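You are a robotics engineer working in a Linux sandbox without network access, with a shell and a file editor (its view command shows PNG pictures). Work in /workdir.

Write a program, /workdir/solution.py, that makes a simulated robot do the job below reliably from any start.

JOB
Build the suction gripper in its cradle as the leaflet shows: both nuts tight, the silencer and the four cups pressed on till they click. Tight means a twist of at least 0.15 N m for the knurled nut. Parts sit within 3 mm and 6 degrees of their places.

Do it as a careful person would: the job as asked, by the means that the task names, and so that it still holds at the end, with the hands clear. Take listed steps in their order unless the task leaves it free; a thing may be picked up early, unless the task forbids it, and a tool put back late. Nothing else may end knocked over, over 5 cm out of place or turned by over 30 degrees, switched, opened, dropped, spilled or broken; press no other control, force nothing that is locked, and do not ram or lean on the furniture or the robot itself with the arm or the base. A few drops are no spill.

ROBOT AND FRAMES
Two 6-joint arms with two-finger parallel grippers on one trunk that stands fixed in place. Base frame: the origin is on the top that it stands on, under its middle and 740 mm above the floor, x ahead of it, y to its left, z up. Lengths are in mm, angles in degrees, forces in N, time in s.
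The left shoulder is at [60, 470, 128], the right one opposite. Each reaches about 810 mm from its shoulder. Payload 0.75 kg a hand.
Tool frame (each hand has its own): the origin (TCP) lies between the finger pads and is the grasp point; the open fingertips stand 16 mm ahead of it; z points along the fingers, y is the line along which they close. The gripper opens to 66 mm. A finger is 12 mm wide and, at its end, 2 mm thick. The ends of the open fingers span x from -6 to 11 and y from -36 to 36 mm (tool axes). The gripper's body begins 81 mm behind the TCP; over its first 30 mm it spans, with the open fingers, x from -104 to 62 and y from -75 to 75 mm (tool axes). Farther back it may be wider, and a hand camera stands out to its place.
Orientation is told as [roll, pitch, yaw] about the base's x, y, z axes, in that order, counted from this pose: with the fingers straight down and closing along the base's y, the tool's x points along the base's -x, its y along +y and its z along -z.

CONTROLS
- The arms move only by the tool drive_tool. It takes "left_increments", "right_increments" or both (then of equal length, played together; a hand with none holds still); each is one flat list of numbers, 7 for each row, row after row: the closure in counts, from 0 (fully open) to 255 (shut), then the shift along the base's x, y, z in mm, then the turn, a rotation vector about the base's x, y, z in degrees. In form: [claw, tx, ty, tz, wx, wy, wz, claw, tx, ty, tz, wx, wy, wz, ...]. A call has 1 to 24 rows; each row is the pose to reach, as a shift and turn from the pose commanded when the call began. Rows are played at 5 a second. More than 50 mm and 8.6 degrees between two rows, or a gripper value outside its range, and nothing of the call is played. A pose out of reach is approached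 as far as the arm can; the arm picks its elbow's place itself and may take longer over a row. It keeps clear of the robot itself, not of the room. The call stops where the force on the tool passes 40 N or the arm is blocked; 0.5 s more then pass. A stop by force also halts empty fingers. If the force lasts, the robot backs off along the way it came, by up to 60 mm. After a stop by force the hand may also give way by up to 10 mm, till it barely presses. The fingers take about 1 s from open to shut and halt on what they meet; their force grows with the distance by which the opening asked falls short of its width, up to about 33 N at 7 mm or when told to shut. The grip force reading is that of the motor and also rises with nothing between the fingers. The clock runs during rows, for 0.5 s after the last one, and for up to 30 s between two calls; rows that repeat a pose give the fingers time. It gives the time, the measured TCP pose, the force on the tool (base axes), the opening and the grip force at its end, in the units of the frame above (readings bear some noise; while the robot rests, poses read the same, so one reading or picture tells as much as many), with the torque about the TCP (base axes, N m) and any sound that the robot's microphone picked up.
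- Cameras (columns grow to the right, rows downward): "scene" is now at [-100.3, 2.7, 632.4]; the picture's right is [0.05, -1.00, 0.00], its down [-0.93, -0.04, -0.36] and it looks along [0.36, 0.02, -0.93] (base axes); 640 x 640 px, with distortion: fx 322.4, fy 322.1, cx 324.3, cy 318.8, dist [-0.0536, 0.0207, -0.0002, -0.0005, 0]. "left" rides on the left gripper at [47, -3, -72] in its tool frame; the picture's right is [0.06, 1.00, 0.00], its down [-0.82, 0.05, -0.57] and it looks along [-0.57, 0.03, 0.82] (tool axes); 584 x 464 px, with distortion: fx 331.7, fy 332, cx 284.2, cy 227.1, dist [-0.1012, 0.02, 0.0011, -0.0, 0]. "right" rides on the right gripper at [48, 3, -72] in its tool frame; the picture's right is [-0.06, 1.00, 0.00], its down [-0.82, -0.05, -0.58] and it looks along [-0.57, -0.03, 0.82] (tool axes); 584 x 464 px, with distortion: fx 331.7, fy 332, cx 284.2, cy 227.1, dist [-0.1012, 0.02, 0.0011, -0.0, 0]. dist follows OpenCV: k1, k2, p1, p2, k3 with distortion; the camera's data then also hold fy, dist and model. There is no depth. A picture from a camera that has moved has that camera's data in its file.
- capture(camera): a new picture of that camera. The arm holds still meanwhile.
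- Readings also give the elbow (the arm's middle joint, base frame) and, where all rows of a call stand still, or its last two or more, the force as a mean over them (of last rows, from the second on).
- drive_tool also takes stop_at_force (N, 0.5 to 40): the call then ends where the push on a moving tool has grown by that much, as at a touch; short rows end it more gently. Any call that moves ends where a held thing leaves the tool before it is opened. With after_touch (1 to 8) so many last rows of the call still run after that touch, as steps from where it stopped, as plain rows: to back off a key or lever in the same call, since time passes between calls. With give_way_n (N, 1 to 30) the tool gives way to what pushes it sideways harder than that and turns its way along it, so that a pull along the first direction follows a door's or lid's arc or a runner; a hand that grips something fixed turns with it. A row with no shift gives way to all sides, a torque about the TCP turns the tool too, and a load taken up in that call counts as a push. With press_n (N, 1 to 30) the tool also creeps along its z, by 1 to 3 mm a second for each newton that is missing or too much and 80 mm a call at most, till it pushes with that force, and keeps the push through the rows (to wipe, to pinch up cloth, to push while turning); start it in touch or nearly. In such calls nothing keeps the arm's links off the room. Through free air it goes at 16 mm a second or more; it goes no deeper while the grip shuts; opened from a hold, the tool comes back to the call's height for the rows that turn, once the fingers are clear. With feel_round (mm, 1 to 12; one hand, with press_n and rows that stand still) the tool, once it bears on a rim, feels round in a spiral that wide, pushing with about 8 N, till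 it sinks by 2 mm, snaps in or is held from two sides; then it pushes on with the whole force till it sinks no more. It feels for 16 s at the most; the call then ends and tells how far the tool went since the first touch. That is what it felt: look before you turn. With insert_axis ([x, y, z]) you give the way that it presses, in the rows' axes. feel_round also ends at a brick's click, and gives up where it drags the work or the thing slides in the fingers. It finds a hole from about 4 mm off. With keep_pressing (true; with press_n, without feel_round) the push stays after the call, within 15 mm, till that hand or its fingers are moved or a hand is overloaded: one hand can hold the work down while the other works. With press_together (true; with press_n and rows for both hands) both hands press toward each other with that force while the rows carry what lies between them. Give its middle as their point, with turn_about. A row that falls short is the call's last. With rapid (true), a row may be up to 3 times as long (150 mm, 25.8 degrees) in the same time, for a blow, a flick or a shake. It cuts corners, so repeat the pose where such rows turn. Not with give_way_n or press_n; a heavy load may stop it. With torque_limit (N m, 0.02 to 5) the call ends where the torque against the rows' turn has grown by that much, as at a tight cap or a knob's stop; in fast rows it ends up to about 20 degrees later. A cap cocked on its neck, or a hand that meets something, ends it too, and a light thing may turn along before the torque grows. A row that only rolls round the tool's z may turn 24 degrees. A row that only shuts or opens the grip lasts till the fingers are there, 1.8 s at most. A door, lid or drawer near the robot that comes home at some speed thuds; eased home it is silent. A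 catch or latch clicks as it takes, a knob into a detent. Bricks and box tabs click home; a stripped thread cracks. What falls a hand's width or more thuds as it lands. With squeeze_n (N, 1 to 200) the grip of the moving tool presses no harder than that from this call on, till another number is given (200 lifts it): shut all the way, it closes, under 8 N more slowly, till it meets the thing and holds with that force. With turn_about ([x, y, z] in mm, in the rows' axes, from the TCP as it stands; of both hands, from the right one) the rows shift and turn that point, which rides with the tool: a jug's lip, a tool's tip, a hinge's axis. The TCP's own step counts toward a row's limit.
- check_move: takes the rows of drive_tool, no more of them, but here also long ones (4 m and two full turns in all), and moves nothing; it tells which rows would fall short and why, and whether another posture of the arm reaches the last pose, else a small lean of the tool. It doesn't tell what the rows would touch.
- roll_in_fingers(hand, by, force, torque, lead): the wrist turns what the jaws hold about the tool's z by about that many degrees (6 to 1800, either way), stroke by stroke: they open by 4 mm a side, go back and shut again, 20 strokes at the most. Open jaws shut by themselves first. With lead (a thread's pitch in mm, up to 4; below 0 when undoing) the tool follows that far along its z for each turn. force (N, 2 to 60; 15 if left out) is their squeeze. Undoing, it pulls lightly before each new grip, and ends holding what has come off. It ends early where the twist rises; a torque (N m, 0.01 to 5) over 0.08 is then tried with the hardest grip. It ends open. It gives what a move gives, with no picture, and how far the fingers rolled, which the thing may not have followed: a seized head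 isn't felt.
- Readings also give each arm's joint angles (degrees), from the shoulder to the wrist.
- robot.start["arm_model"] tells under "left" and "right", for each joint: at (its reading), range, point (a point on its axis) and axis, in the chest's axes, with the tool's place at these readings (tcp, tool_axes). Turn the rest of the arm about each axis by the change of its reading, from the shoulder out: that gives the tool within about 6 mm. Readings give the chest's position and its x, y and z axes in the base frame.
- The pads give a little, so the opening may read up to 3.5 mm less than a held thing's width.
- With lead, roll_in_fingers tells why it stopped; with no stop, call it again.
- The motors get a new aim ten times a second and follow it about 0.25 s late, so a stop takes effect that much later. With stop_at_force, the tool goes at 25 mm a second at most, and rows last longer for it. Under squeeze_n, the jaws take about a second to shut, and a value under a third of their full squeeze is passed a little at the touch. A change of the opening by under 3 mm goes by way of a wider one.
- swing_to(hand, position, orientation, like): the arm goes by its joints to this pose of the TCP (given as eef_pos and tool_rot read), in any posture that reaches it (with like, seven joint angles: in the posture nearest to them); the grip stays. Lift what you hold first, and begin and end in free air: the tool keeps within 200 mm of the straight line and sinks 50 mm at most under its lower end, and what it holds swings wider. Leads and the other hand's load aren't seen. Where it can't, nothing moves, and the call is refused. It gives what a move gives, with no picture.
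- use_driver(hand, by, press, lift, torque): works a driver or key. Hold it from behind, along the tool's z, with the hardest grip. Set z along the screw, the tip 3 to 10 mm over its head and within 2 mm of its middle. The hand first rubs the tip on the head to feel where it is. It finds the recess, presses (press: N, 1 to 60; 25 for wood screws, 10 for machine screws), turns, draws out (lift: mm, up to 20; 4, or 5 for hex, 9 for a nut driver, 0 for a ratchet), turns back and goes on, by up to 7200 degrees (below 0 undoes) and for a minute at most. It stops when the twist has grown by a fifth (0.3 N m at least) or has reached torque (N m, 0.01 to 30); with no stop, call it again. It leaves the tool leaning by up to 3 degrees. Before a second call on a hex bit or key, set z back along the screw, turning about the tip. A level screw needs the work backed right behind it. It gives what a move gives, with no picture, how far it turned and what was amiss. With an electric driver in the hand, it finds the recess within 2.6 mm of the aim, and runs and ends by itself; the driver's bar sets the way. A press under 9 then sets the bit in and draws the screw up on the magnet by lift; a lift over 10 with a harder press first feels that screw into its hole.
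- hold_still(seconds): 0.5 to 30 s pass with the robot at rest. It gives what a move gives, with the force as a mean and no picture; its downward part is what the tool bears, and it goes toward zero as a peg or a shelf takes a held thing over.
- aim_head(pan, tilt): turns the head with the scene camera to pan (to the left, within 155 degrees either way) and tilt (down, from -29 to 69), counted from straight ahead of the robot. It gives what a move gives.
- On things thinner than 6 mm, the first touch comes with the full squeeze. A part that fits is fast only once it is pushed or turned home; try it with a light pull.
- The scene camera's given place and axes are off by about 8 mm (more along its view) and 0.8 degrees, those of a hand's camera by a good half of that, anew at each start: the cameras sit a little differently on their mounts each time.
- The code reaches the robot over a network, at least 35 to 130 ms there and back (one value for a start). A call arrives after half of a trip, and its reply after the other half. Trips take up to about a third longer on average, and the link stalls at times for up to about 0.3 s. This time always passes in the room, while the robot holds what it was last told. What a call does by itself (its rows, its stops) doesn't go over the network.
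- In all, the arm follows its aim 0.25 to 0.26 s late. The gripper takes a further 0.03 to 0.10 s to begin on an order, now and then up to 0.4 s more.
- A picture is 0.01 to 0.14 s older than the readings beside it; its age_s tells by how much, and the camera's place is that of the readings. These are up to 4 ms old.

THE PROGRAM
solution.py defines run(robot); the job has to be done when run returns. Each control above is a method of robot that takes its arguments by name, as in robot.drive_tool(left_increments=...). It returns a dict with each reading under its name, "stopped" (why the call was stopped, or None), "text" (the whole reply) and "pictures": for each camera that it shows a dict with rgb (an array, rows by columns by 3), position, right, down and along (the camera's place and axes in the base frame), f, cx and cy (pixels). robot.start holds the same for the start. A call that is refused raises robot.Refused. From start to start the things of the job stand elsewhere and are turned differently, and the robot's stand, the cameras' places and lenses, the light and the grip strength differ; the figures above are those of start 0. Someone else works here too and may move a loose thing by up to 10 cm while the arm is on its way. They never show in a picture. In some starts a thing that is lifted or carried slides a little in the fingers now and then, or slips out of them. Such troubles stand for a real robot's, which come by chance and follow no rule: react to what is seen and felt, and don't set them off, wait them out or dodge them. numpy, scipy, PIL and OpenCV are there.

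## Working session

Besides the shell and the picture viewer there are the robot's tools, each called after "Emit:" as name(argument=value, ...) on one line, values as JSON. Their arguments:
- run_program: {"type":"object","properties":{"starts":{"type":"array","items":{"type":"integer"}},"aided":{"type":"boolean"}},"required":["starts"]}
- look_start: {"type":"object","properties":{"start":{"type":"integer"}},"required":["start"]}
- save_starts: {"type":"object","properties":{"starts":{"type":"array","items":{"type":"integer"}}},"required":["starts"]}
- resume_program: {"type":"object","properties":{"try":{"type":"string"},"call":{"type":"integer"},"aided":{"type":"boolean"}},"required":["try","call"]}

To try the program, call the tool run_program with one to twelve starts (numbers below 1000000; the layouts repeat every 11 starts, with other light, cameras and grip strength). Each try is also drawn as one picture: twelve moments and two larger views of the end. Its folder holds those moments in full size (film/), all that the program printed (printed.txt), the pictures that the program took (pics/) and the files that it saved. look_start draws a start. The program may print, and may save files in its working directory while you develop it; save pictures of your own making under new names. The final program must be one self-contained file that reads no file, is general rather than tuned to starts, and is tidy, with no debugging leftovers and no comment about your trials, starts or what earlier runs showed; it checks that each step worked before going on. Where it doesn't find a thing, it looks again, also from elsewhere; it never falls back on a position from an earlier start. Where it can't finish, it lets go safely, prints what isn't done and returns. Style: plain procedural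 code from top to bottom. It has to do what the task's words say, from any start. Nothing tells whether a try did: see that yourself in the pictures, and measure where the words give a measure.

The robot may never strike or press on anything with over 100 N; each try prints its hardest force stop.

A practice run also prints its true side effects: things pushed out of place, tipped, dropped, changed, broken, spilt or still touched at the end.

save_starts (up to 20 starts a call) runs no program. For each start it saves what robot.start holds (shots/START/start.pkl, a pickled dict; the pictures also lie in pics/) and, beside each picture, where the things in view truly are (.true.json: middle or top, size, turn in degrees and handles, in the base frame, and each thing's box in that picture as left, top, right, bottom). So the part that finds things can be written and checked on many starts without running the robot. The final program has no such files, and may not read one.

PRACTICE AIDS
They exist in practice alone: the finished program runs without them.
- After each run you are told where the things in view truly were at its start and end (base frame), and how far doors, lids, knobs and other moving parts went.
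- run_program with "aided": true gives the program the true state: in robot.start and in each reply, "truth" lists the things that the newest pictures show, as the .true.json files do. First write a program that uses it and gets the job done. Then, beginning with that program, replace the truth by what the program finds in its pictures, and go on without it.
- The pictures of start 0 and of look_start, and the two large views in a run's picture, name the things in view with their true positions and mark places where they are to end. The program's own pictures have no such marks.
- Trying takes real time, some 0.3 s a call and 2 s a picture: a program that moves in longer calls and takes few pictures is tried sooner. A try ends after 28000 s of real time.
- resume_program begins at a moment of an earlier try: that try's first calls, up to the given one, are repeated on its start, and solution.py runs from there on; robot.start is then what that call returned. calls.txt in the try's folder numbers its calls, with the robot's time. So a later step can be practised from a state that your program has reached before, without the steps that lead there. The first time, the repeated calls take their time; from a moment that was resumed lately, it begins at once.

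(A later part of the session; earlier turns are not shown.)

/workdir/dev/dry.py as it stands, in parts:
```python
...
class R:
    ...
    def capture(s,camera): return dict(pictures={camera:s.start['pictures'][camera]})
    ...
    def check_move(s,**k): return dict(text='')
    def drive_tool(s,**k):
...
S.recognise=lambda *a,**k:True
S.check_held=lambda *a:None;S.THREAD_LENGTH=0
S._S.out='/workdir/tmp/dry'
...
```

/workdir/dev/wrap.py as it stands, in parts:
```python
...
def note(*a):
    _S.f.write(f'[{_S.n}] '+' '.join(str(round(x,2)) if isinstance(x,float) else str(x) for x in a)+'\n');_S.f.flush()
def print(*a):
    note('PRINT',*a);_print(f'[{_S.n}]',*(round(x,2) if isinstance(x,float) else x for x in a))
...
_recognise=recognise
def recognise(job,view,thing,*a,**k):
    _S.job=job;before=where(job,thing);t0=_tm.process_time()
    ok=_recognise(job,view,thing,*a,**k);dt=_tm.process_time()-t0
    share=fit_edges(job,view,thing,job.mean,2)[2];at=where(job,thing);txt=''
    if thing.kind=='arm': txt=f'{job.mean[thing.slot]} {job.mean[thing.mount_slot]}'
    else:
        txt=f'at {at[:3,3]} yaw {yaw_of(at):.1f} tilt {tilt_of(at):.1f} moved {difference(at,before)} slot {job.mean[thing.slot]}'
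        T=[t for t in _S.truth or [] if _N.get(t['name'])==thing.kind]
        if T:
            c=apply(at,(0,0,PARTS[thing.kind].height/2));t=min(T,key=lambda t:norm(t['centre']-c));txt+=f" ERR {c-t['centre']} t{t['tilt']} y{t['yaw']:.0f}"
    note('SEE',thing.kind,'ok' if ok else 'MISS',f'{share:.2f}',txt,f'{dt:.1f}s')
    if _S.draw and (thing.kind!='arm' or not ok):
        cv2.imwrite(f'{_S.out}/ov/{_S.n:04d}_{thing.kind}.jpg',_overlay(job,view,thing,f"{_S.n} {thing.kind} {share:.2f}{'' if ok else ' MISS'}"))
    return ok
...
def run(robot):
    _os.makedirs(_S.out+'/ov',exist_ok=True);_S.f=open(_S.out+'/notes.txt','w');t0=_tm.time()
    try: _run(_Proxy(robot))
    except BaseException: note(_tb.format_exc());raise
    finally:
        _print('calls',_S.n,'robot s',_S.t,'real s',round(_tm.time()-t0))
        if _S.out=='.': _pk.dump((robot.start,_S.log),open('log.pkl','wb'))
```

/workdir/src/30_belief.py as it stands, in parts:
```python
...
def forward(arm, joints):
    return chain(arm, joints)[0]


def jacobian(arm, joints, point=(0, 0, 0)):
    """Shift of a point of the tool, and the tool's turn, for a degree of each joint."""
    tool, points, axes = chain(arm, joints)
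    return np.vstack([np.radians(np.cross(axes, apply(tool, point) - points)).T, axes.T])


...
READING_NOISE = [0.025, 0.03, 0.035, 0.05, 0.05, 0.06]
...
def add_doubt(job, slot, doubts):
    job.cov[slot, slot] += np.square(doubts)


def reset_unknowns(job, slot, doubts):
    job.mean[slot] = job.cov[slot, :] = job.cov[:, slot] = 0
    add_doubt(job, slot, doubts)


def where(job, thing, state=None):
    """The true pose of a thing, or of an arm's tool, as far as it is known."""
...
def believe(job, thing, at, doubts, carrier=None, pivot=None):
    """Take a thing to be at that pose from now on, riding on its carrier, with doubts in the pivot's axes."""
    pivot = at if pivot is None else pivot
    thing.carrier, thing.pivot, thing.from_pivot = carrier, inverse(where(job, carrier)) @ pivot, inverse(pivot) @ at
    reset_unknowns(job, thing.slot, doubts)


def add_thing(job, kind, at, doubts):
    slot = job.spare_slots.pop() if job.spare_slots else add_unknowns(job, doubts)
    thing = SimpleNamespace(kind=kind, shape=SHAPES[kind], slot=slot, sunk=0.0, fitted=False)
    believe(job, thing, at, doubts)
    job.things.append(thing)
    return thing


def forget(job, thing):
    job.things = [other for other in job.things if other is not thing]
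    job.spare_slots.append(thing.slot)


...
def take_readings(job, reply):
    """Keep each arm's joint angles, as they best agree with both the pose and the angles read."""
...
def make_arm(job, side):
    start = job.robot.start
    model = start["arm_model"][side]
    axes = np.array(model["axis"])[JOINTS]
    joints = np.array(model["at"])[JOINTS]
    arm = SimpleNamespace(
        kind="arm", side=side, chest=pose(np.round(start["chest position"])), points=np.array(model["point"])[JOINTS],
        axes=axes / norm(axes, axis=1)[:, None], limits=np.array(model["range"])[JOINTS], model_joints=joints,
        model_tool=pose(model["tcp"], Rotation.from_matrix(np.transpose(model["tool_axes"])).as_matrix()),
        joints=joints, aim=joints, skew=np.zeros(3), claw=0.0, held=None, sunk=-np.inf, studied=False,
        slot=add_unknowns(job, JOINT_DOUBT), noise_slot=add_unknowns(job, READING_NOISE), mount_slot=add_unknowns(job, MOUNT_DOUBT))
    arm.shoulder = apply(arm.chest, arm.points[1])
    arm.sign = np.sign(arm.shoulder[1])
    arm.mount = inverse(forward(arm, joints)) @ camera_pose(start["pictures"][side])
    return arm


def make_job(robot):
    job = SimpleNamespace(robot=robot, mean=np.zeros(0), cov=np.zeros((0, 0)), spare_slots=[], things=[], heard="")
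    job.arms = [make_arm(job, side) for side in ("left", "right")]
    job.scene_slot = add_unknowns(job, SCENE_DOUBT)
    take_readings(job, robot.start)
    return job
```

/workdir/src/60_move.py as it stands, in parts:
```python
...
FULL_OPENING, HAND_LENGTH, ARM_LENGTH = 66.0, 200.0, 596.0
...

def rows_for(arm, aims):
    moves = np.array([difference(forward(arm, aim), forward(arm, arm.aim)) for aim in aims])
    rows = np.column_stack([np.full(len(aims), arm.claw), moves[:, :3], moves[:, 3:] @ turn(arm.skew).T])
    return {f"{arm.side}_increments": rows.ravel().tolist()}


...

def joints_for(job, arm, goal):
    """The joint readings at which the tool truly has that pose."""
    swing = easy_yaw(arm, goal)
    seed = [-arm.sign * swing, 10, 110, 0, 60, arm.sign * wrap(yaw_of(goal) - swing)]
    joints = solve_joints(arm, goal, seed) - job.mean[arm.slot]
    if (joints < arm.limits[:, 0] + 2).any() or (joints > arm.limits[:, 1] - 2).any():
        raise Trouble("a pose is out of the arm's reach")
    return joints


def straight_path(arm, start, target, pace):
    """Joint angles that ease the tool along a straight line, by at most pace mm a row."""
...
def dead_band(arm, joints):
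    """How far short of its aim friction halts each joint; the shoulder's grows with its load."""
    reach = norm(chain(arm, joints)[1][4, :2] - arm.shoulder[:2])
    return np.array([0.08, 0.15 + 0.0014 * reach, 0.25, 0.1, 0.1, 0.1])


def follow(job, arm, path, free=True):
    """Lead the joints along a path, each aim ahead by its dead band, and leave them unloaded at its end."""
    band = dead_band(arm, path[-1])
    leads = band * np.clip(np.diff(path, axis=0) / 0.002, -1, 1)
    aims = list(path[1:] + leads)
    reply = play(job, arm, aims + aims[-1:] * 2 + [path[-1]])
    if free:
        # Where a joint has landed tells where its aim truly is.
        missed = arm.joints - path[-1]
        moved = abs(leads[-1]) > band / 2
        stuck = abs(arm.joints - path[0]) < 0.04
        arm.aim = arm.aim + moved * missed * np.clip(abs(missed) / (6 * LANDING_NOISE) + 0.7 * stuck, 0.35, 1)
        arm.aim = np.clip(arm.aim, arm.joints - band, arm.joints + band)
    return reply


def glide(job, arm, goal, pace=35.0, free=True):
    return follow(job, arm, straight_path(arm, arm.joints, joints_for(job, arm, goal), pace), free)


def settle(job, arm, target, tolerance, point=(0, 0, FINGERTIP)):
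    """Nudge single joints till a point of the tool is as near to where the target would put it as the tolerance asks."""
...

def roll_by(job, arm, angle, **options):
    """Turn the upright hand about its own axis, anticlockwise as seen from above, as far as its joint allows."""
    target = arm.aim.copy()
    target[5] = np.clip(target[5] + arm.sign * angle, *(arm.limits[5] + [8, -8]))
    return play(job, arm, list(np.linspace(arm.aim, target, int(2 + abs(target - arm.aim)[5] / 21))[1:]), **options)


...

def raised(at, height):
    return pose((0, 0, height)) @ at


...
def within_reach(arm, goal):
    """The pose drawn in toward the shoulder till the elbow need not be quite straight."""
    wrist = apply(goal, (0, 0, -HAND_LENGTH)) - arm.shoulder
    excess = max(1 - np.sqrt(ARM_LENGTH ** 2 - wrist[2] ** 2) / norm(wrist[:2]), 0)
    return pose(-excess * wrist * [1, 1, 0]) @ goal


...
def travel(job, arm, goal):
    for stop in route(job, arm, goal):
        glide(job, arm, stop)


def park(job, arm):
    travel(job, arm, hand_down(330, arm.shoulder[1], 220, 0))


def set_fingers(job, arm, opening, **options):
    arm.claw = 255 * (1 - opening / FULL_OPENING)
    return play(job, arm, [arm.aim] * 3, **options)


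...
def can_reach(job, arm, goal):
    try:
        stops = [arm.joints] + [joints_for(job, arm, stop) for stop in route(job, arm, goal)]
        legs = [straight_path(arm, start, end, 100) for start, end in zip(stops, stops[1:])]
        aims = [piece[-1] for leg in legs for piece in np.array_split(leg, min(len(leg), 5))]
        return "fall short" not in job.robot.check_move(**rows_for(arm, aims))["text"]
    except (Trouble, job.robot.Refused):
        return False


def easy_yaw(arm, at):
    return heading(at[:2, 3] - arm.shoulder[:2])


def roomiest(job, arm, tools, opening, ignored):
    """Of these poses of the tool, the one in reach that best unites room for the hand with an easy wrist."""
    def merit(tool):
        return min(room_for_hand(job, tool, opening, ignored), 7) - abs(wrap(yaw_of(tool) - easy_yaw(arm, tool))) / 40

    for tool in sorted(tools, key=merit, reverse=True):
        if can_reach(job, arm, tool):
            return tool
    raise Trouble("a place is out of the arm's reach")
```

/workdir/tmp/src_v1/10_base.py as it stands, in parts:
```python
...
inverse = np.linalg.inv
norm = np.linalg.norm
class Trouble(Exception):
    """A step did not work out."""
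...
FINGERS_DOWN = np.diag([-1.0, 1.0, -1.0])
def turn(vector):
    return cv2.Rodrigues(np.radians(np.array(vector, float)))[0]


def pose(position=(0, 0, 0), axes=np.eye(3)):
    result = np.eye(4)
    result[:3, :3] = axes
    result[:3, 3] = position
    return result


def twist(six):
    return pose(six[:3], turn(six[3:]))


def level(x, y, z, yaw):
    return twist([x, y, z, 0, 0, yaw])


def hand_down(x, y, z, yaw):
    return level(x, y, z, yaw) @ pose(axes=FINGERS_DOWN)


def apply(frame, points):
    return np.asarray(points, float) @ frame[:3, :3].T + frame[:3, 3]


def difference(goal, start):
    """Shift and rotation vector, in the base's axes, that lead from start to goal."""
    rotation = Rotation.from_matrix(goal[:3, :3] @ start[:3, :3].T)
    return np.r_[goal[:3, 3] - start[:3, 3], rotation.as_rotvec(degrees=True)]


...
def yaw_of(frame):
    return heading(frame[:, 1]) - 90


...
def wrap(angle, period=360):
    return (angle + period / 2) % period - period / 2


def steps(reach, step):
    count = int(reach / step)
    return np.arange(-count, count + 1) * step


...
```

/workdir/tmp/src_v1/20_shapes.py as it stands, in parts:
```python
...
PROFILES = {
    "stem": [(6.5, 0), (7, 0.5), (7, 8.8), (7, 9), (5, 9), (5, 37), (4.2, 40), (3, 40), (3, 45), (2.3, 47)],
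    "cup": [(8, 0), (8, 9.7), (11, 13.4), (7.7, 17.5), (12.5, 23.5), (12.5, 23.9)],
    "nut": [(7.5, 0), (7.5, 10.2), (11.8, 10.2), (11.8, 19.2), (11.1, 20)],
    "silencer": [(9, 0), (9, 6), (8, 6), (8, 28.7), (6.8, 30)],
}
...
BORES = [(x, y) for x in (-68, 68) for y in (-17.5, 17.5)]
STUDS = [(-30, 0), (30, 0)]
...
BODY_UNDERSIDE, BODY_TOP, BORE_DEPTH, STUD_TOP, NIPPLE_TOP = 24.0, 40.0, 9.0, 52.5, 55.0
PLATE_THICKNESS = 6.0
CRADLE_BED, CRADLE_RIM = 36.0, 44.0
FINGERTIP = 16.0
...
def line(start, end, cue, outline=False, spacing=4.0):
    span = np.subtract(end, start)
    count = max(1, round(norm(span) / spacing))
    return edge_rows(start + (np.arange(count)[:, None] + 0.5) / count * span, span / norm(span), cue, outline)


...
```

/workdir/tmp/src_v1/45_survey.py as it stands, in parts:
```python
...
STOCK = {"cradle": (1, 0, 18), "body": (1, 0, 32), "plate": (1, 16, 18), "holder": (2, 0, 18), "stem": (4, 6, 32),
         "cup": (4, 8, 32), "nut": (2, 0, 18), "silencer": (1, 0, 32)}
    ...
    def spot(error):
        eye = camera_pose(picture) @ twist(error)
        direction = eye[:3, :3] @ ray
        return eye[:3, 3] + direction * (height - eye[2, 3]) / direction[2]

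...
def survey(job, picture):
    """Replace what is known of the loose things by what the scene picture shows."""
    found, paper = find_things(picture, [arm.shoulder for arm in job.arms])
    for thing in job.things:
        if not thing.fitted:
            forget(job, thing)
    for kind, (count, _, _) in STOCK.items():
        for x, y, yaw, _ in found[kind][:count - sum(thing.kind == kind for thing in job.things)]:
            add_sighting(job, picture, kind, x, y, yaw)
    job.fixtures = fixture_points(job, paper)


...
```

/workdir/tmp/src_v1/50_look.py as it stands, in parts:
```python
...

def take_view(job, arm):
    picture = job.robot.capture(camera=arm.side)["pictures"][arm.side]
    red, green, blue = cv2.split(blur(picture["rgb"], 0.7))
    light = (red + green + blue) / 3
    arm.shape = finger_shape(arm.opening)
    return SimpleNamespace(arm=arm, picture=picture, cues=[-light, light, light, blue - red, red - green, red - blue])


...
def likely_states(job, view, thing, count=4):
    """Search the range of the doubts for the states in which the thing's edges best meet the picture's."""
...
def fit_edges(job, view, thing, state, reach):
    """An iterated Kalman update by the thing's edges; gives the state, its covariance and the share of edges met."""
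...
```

```bash
cd /workdir; python3 - <<'P'
p='src/60_move.py';s=open(p).read()
a=s.index('def rows_for');b=s.index('def joints_for')
s=s[:a]+'''def moves_to(arm, aims):
    return [difference(forward(arm, aim), forward(arm, arm.aim)) for aim in aims]


def rows_for(arm, moves):
    return {f"{arm.side}_increments": [float(value) for move in moves for value in (arm.claw, *move)]}


def drive(job, arm, moves, aim, **options):
    """One call that takes the joints' aim to a new one. Tells whether a limit on the torque ended it."""
    reply = job.robot.drive_tool(**rows_for(arm, moves), **options)
    take_readings(job, reply)
    job.heard += reply.get("heard") or ""
    arm.aim, arm.roll_axis = aim, turn(moves[-1][3:]) @ arm.roll_axis
    if reply["stopped"] or "out of reach" in reply["text"]:
        arm.aim, arm.roll_axis = arm.joints, forward(arm, arm.joints)[:3, 2]
        if "torque grew" not in str(reply["stopped"]):
            raise Trouble(reply["stopped"] or "a pose is out of the arm's reach")
    return bool(reply["stopped"])


def play(job, arm, aims, **options):
    """Drive the arm through these aims for its joints, one a row."""
    for first in range(0, len(aims), 24):
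        batch = aims[first:first + 24]
        drive(job, arm, moves_to(arm, batch), batch[-1], **options)


def relax(job, arm):
    """Take the push off whatever the hand bears on."""
    play(job, arm, np.linspace(arm.aim, arm.joints, 4)[1:])


'''+s[b:]
s=s.replace("    reply = play(job, arm, aims + aims[-1:] * 2 + [path[-1]])","    play(job, arm, aims + aims[-1:] * 2 + [path[-1]])")
s=s.replace("arm.joints + band)\n    return reply\n","arm.joints + band)\n")
s=s.replace("    return follow(job, arm, straight_path","    follow(job, arm, straight_path")
a=s.index('def roll_by');b=s.index('def raised')
s=s[:a]+'''def roll_to(job, arm, yaw, **options):
    """Turn the upright hand about its own axis till its aim has that yaw, or as far as its joint allows."""
    aim = arm.aim.copy()
    aim[5] = np.clip(aim[5] + arm.sign * (yaw - wrap(yaw_of(forward(arm, aim)))), *(arm.limits[5] + [8, -8]))
    angle = arm.sign * (arm.aim - aim)[5]
    moves = np.linspace(0, np.r_[0, 0, 0, angle * arm.roll_axis], int(3 + abs(angle) / 21))[1:]
    return drive(job, arm, moves, aim, **options)


def roll_freely(job, arm, yaw):
    """Roll the empty hand. It nods if the roll is not quite about its commanded axis, and that tells where this lies."""
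    before = arm.joints
    roll_to(job, arm, yaw)
    change = arm.joints - before
    nod = complex(*np.linalg.solve(inverse(jacobian(arm, arm.joints))[3:5, 3:5], change[3:5]))
    swept = 1 - np.exp(-1j * np.radians(arm.sign * change[5]))
    skew = nod * np.conj(swept) / (abs(swept) ** 2 + 0.5)
    arm.roll_axis = turn([skew.real, skew.imag, 0]) @ arm.roll_axis
    arm.aim = np.clip(arm.aim, arm.joints - dead_band(arm, arm.joints), arm.joints + dead_band(arm, arm.joints))


'''+s[b:]
s=s.replace("    arm.claw = 255 * (1 - opening / FULL_OPENING)\n    return play(","    arm.claw = claw_for(opening)\n    play(")
s=s.replace("def set_fingers(","def claw_for(opening):\n    return 255 * max(1 - opening / FULL_OPENING, 0)\n\n\ndef set_fingers(")
s=s.replace("check_move(**rows_for(arm, aims))","check_move(**rows_for(arm, moves_to(arm, aims)))")
s=s.replace('''def park(job, arm):
    travel(job, arm, hand_down(330, arm.shoulder[1], 220, 0))
''','''def park(job, but=None):
    """Move the hands out of the way, and out of the scene camera's view of the work."""
    for arm in job.arms:
        rest = hand_down(330, arm.shoulder[1], 220, 0)
        if arm is not but and norm(difference(rest, where(job, arm))) > 40:
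            travel(job, arm, rest)
''')
s=s.replace('''    """Of these poses of the tool, the one in reach that best unites room for the hand with an easy wrist."""''','''    """Of these poses of the tool, the one in reach that best unites room for the hand with an easy wrist, if any."""''')
s=s.replace('''    for tool in sorted(tools, key=merit, reverse=True):
        if can_reach(job, arm, tool):
            return tool
    raise Trouble("a place is out of the arm's reach")
''','''    return next((tool for tool in sorted(tools, key=merit, reverse=True) if can_reach(job, arm, tool)), None)
''')
open(p,'w').write(s)
p='src/30_belief.py';s=open(p).read()
s=s.replace("skew=np.zeros(3), ","").replace("    arm.sign = np.sign(arm.shoulder[1])\n","    arm.sign = np.sign(arm.shoulder[1])\n    arm.roll_axis = arm.chest[:3, :3] @ arm.model_tool[:3, 2]\n")
s=s.replace('things=[], heard="")','things=[], places=[], misses=[],\n                          heard="")')
s=s.replace("sunk=0.0, fitted=False)",'sunk=0.0, fitted=False)')
open(p,'w').write(s)
p='src/50_look.py';s=open(p).read()
a=s.index('def recognise')
s=s[:a]+'''def best_fit(job, view, thing):
    best = (job.mean, job.cov, 0.0)
    for state, reach in likely_states(job, view, thing):
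        best = max(best, fit_edges(job, view, thing, state, reach), key=lambda fit: fit[2])
        if best[2] > 0.8:
            break
    return best


def recognise(job, view, thing):
    """Look for the thing in the view. If it is there, learn from where it shows."""
    best, least = best_fit(job, view, thing), 0.55
    if thing is view.arm.held:
        known, least = job.cov, 0.4
        for doubts in SLIDE_DOUBTS:
            job.cov = known.copy()
            add_doubt(job, thing.slot, doubts)
            slid = best_fit(job, view, thing) if best[2] < 0.8 else best
            best = slid if slid[2] > best[2] + 0.1 else best
        job.cov = known
    if best[2] >= least:
        job.mean, job.cov = best[:2]
    return best[2] >= least


def look(job, arm, *things):
    """Take a picture with the arm's camera and tell, for each thing, whether it is about where it is believed to be."""
    view = take_view(job, arm)
    seen = [recognise(job, view, thing) for thing in things]
    reset_unknowns(job, arm.noise_slot, READING_NOISE)
    return seen


'''
s=s.replace("def take_view(job, arm):","# How a held part may have moved in the fingers: slid straight down, or slid and swung.\nSLIDE_DOUBTS = [[0.2, 0.1, 5, 0.1, 0.5, 0], [3, 0.3, 5, 1, 8, 0]]\n\n\ndef take_view(job, arm):")
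open(p,'w').write(s)
p='src/45_survey.py';s=open(p).read()
s=s.replace('''        if not thing.fitted:
            forget(job, thing)
    for kind, (count, _, _) in STOCK.items():
        for x, y, yaw, _ in found[kind][:count - sum(thing.kind == kind for thing in job.things)]:
''','''        if not thing.fitted and thing.carrier is None:
            forget(job, thing)
    for kind, (count, _, _) in STOCK.items():
        ranked = sorted(found[kind], key=lambda spot: sum(norm(miss - spot[:2]) < 25 for miss in job.misses))
        for x, y, yaw, _ in ranked[:count - sum(thing.kind == kind for thing in job.things)]:
''')
open(p,'w').write(s)
P
cat > src/70_task.py <<'P'
# ---------------------------------------------------------------- picking a part up

# For each part, in heights over its foot: its top, the fingertips, and the width that they meet; then, in heights
# over its seat: where it begins to slide on, and where the hand lets go. The fingers reach well down each part, in
# case it slides; for the plate that means letting it run down the stems the last bit.
PARTS = {"body": (55, 25.5, 54, 8, 0), "stem": (47, 15, 10, 9, 0), "plate": (6, -10, 54, 31, 13),
         "nut": (20, 3.5, 24, 8, 6), "silencer": (30, 9, 16, 8, 0), "cup": (24, 9, 24, 7.5, 0)}
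PARTS = {kind: SimpleNamespace(**dict(zip(("height", "tips", "width", "mouth", "release"), sizes))) for kind, sizes in PARTS.items()}
TIP_MIDDLE = 3.9
UPRIGHT_REACH = 520.0


def loose(job, kind):
    return [thing for thing in job.things if thing.kind == kind and not thing.fitted]


def fitted(job, kind):
    return [thing for thing in job.things if thing.kind == kind and thing.fitted]


def reach_to(arm, at):
    return norm(at[:2, 3] - arm.shoulder[:2])


def arm_for(job, at):
    return min(job.arms, key=lambda arm: reach_to(arm, at))


def seat_of(job, place):
    return where(job, place.carrier) @ pose(place.seat)


def tools_for(arm, kind, at, hold):
    """The poses of the tool that has a part at that pose; the hold is the tool's pose in the part's frame."""
    easy = wrap(easy_yaw(arm, at) - yaw_of(at @ hold))
    spins = easy + steps(135, 15) if kind in PROFILES else [180 * round(easy / 180)]
    return [at @ level(0, 0, 0, spin) @ hold for spin in spins]


def holds_for(job, arm, thing, place):
    """The ways to hold a part, more or less leaning, in which the arm can reach its seat with it."""
    seat = seat_of(job, place)
    for lean in (22, 32) if reach_to(arm, seat) > UPRIGHT_REACH else (0, -15, 22):
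        hold = hand_down(0, 0, PARTS[thing.kind].tips, 0) @ twist([0, 0, 0, 0, -lean, 0]) @ pose((-TIP_MIDDLE, 0, -FINGERTIP))
        if roomiest(job, arm, tools_for(arm, thing.kind, seat, hold), FULL_OPENING, thing) is not None:
            yield hold


def choose_grip(job, arm, thing, place):
    """The pose of the tool, in the part's frame, in which to pick it up."""
    at = where(job, thing)
    for hold in holds_for(job, arm, thing, place):
        tool = roomiest(job, arm, tools_for(arm, thing.kind, at, hold), PARTS[thing.kind].width + 14, thing)
        if tool is not None:
            return inverse(at) @ tool
    raise Trouble(f"no grip on the {thing.kind} is in reach")


def expect(job, arm, thing):
    """Make sure of a thing by a close look, or else strike it off."""
    if not look(job, arm, arm, thing)[1]:
        if not thing.fitted:
            job.misses.append(where(job, thing)[:2, 3])
            forget(job, thing)
        raise Trouble(f"the {thing.kind} is not where it was seen")


def study(job, arm, thing):
    """Look at a long thing from several sides, which also shows how the arm's readings are off."""
    for ahead, height, swing in ((55, 170, 10), (40, 150, 60), (50, 150, -15)):
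        at = where(job, thing)
        yaw = easy_yaw(arm, at) + swing * arm.sign
        travel(job, arm, hand_down(*at[:2, 3], height, yaw) @ pose((ahead, 0, 0)))
        expect(job, arm, thing)


def has_hold(arm, kind):
    return abs(arm.opening - PARTS[kind].width + 1) < 3.5


def check_held(job, arm, *others):
    """Look at the part in the fingers, in which it may have slid, and at other things in the same picture."""
    if not (has_hold(arm, arm.held.kind) and look(job, arm, arm.held, *others)[0]):
        raise Trouble(f"the {arm.held.kind} is not held as it should be")


def fetch(job, arm, thing, place):
    part = PARTS[thing.kind]
    arm.claw = claw_for(FULL_OPENING)
    for move, distance in ((travel, 65), (glide, 0)):
        grip = choose_grip(job, arm, thing, place)
        move(job, arm, raised(where(job, thing) @ grip, part.height - part.tips + 10) @ pose((0, 0, -distance)))
        expect(job, arm, thing)
        arm.claw = claw_for(part.width + 14)
    glide(job, arm, where(job, thing) @ grip, 8)
    settle(job, arm, joints_for(job, arm, where(job, thing) @ grip), [0.7, 0.7, 0.7, 0.6, 0.6, 1])
    look(job, arm, thing)
    before = where(job, thing)
    set_fingers(job, arm, 0)
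    if not has_hold(arm, thing.kind):
        forget(job, thing)
        raise Trouble(f"the fingers missed the {thing.kind}")
    # The pads centre the part and square it up.
    tool = where(job, arm)
    local = inverse(tool) @ before
    middle = apply(local, (0, 0, part.height / 2))
    pitch = np.degrees(np.arctan2(-local[0, 2], -local[2, 2]))
    pivot = tool @ twist([middle[0], 0, middle[2], 0, pitch, 0]) @ pose(axes=FINGERS_DOWN)
    believe(job, thing, pivot @ pose((0, 0, -part.height / 2)), [0.5, 0.4, 0.5, 0.7, 2, thing.kind not in PROFILES], arm, pivot)
    arm.held, thing.sunk = thing, 0
    glide(job, arm, raised(tool, 14), 3)
    glide(job, arm, raised(tool, 50))
    check_held(job, arm)


# ---------------------------------------------------------------- setting a part on its seat

SNAPPING = ("silencer", "cup")
TIGHT_READING = 0.3


def landmarks(job, place):
    """The things by which a hand camera can tell where a seat is."""
    plates = fitted(job, "plate")
    return plates if plates and place.carrier.kind == "body" else plates + [place.carrier]


def tool_for_seat(job, arm, place, height):
    """The pose of the tool that brings the held part that high over its seat with the least turn."""
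    at, now = seat_of(job, place), where(job, arm.held)
    spin = wrap(yaw_of(now) - yaw_of(at))
    spin = spin if place.kind in PROFILES else 180 * round(spin / 180)
    return at @ level(0, 0, height, spin) @ inverse(now) @ where(job, arm)


def height_over(job, thing, place):
    return (inverse(seat_of(job, place)) @ where(job, thing))[2, 3]


def carry(job, arm, place):
    part, hold = PARTS[place.kind], inverse(where(job, arm.held)) @ where(job, arm)
    tool = roomiest(job, arm, tools_for(arm, place.kind, seat_of(job, place), hold), part.width + 10, arm.held)
    if tool is None:
        raise Trouble(f"the seat of the {place.kind} is out of reach")
    travel(job, arm, within_reach(arm, raised(tool, part.mouth + 24)))
    check_held(job, arm, *landmarks(job, place))


def enter(job, arm, place):
    """Line the held part up just over its seat's mouth and lower it in, by the shoulder alone so that it keeps its line."""
    thing, part = arm.held, PARTS[place.kind]
    for height in (11, 3.5, 3.5, 3.5):
        goal = tool_for_seat(job, arm, place, part.mouth)
        mouth = joints_for(job, arm, goal)
        foot = (inverse(where(job, arm)) @ where(job, thing))[:3, 3]
        up = np.eye(6)[1] / jacobian(arm, mouth, foot)[2, 1]
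        if height_over(job, thing, place) - part.mouth > height + 3:
            follow(job, arm, straight_path(arm, arm.joints, mouth + height * up, 4))
        if height < 5:
            settle(job, arm, mouth + height * up, [0.35, 0.35, 1.2, 0.8, 0.8, 3 if thing.kind in PROFILES else 0.3], foot)
            check_held(job, arm)
            if norm(difference(tool_for_seat(job, arm, place, part.mouth), goal)[:2]) < 0.4:
                break
    way = height_over(job, thing, place) - part.mouth + 5
    follow(job, arm, np.linspace(arm.joints, arm.joints - way * up, 8), free=False)


def has_caught(job, arm):
    """Whether the held nut's thread has caught, so that a light nudge to the side doesn't move the hand."""
    start = arm.joints
    nudge = 4 * np.eye(6)[0] / norm(jacobian(arm, start)[:3, 0])
    follow(job, arm, np.linspace(start, start + nudge, 3), free=False)
    share = (arm.joints - start)[0] / nudge[0]
    note("CAUGHT", share)
    play(job, arm, [start] * 2)
    return share < 0.6


def push_home(job, arm, place):
    """Push the held part down, a little harder each time, and tell whether it has gone home."""
    release = PARTS[place.kind].release
    goal = tool_for_seat(job, arm, place, release)
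    if height_over(job, arm.held, place) > release + 1:
        glide(job, arm, raised(goal, -2), 2, free=False)
    for beyond in range(6, 30, 4):
        down = height_over(job, arm.held, place) < release + 1.2
        note("LEFT", height_over(job, arm.held, place) - release, arm.force, job.heard)
        if place.kind in SNAPPING:
            if "snap" in job.heard or "click" in job.heard:
                return True
        elif down:
            return place.kind != "nut" or has_caught(job, arm)
        if arm.force[2] > (22 if place.kind in SNAPPING else 10):
            break
        play(job, arm, [joints_for(job, arm, raised(goal, -beyond))] * 3)
    return False


def insert(job, arm, place):
    job.heard = ""
    for _ in range(3):
        enter(job, arm, place)
        if push_home(job, arm, place):
            return
        relax(job, arm)
        check_held(job, arm)
        if push_home(job, arm, place):
            return
        print(place.kind, "did not go home")
        relax(job, arm)
        glide(job, arm, within_reach(arm, tool_for_seat(job, arm, place, PARTS[place.kind].mouth + 24)), 6)
        check_held(job, arm, *landmarks(job, place))
    raise Trouble(f"the {place.kind} does not go home")


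def back_off(job, arm):
    glide(job, arm, within_reach(arm, raised(where(job, arm), 45)), 10)


def let_go(job, arm, place):
    thing = arm.held
    relax(job, arm)
    set_fingers(job, arm, PARTS[thing.kind].width + 10)
    at = raised(seat_of(job, place), PARTS["nut"].release if thing.kind == "nut" else 0)
    believe(job, thing, at, [0.4, 0.4, 0.5, 0.5, 0.5, 0 if thing.kind in PROFILES else 0.3], place.carrier)
    arm.held, place.part, thing.fitted, thing.sunk = None, thing, True, BORE_DEPTH - 0.25 if thing.kind == "stem" else 0.0
    back_off(job, arm)


def tighten(job, arm):
    """Turn the gripped nut on in small steps and tell whether the twist came to show that it is tight."""
    for yaw in wrap(yaw_of(forward(arm, arm.aim))) - np.arange(3, 50, 3):
        roll_to(job, arm, yaw)
        if arm.twist >= TIGHT_READING:
            return True
    return False


def screw_down(job, arm, place):
    """Run the nut down stroke by stroke till it is snug, then grip it anew and tighten it."""
    def grip(yaw):
        return hand_down(*apply(seat_of(job, place), (0, 0, FINGERTIP + 8)), yaw)

    easy = easy_yaw(arm, seat_of(job, place))
    arm.claw = claw_for(PARTS["nut"].width + 12)
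    travel(job, arm, raised(grip(easy), 40))
    if not look(job, arm, arm, *landmarks(job, place), place.part)[-1]:
        raise Trouble("the nut is not on its stud")
    roll_freely(job, arm, -140)
    roll_freely(job, arm, 140)
    glide(job, arm, grip(yaw_of(where(job, arm))), 8)
    snug = False
    for _ in range(20):
        settle(job, arm, joints_for(job, arm, grip(yaw_of(where(job, arm)))), [0.7, 0.7, 1.5, 1, 1, 3])
        set_fingers(job, arm, 0, squeeze_n=200 if snug else 20)
        if not has_hold(arm, "nut"):
            raise Trouble("the fingers missed the nut on its stud")
        if snug:
            tight, snug = tighten(job, arm), False
            relax(job, arm)
        else:
            tight, snug = False, roll_to(job, arm, -140, torque_limit=0.1)
            job.mean[place.part.slot[2]] -= np.clip(height_over(job, place.part, place), 0, 0.6)
            add_doubt(job, place.part.slot, [0, 0, 0.4, 0, 0, 0])
        set_fingers(job, arm, PARTS["nut"].width + 12, squeeze_n=200)
        if tight:
            back_off(job, arm)
            return
        roll_freely(job, arm, easy + 20 if snug else 140)
    raise Trouble("the nut does not come tight")


# ---------------------------------------------------------------- the whole job

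# The leaflet's steps: the kind of part, the kind of thing that carries it, and the seats of its foot on that.
STEPS = [("body", "cradle", [(0, 0, CRADLE_BED - BODY_UNDERSIDE)]),
         ("stem", "body", [(x, y, BODY_TOP - BORE_DEPTH) for x, y in BORES]),
         ("plate", "body", [(0, 0, BODY_TOP)]),
         ("nut", "body", [(x, y, BODY_TOP + PLATE_THICKNESS) for x, y in STUDS]),
         ("silencer", "body", [(0, 0, BODY_TOP + PLATE_THICKNESS + 1)]),
         ("cup", "stem", [(0, 0, 39.4)])]


def search(job, kind):
    park(job)
    survey(job, job.robot.capture(camera="scene")["pictures"]["scene"])
    if not loose(job, kind):
        raise Trouble(f"no loose {kind} is to be seen")


def fit_part(job, place):
    arm = next((arm for arm in job.arms if arm.held), None)
    if place.part is None:
        if arm is None:
            arm = arm_for(job, where(job, loose(job, place.kind)[0]))
            thing = max(loose(job, place.kind), key=lambda thing: reach_to(arm, where(job, thing)))
            park(job, but=arm)
            if not arm.studied:
                if place.kind == "body":
                    study(job, arm, thing)
                study(job, arm, landmarks(job, place)[0])
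                arm.studied = True
            fetch(job, arm, thing, place)
        carry(job, arm, place)
        insert(job, arm, place)
        let_go(job, arm, place)
    if place.kind == "nut":
        if arm is None or reach_to(arm, seat_of(job, place)) > UPRIGHT_REACH:
            arm = arm_for(job, seat_of(job, place))
            park(job, but=arm)
        screw_down(job, arm, place)
    if not look(job, arm, place.part)[0] or abs(height_over(job, place.part, place)) > 1.5:
        print("NOT SEEN SEATED", place.kind)
    place.done = True


def recover(job):
    for arm in job.arms:
        if arm.held and not has_hold(arm, arm.held.kind):
            forget(job, arm.held)
            arm.held = None
        if where(job, arm)[2, 3] < 150:
            relax(job, arm)
            if not arm.held:
                set_fingers(job, arm, max(arm.opening + 12, 30), squeeze_n=200)
            back_off(job, arm)


def build(job):
    for kind, carrier_kind, seats in STEPS:
        if not any(place.kind == kind for place in job.places):
            job.places += [SimpleNamespace(kind=kind, carrier=carrier, seat=seat, part=None, done=False)
                           for carrier in job.things if carrier.kind == carrier_kind for seat in seats]
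        while places := [place for place in job.places if place.kind == kind and not place.done]:
            try:
                if len(loose(job, kind)) < sum(place.part is None for place in places):
                    search(job, kind)
                arm = arm_for(job, where(job, (loose(job, kind) or fitted(job, kind))[0]))
                fit_part(job, max(places, key=lambda place: (place.part is not None, reach_to(arm, seat_of(job, place)))))
            except Trouble as trouble:
                print("TROUBLE", kind, str(trouble)[:70])
                job.troubles += 1
                if job.troubles > 3:
                    return
                recover(job)
    park(job)
    print("DONE")


def run(robot):
    job = make_job(robot)
    job.troubles = 0
    survey(job, robot.start["pictures"]["scene"])
    for thing in loose(job, "cradle"):
        thing.fitted = True
    park(job)
    for arm in job.arms:
        look(job, arm, arm)
    build(job)


P
sed -i 's/^    except BaseException: note(_tb.format_exc());raise/    except Exception: note(_tb.format_exc());_print("CRASH",_tb.format_exc()[-150:])/' dev/wrap.py
sed -i 's/S.THREAD_LENGTH=0/S.has_hold=S.has_caught=lambda *a:True/' dev/dry.py
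dev/mk.sh; python3 dev/dry.py "[0,1,4,5]" 2>&1 | tail -20; grep -A12 Traceback tmp/dry/notes.txt | tail -8
```

```text
[233] NOT SEEN SEATED nut
[274] NOT SEEN SEATED nut
[406] DONE
calls 406 robot s 0.0 real s 13
[254] NOT SEEN SEATED nut
[316] NOT SEEN SEATED nut
[448] DONE
calls 448 robot s 0.0 real s 14
[233] NOT SEEN SEATED nut
[276] NOT SEEN SEATED nut
[406] DONE
calls 406 robot s 0.0 real s 14
[236] NOT SEEN SEATED nut
[283] NOT SEEN SEATED nut
[413] DONE
calls 413 robot s 0.0 real s 12
```

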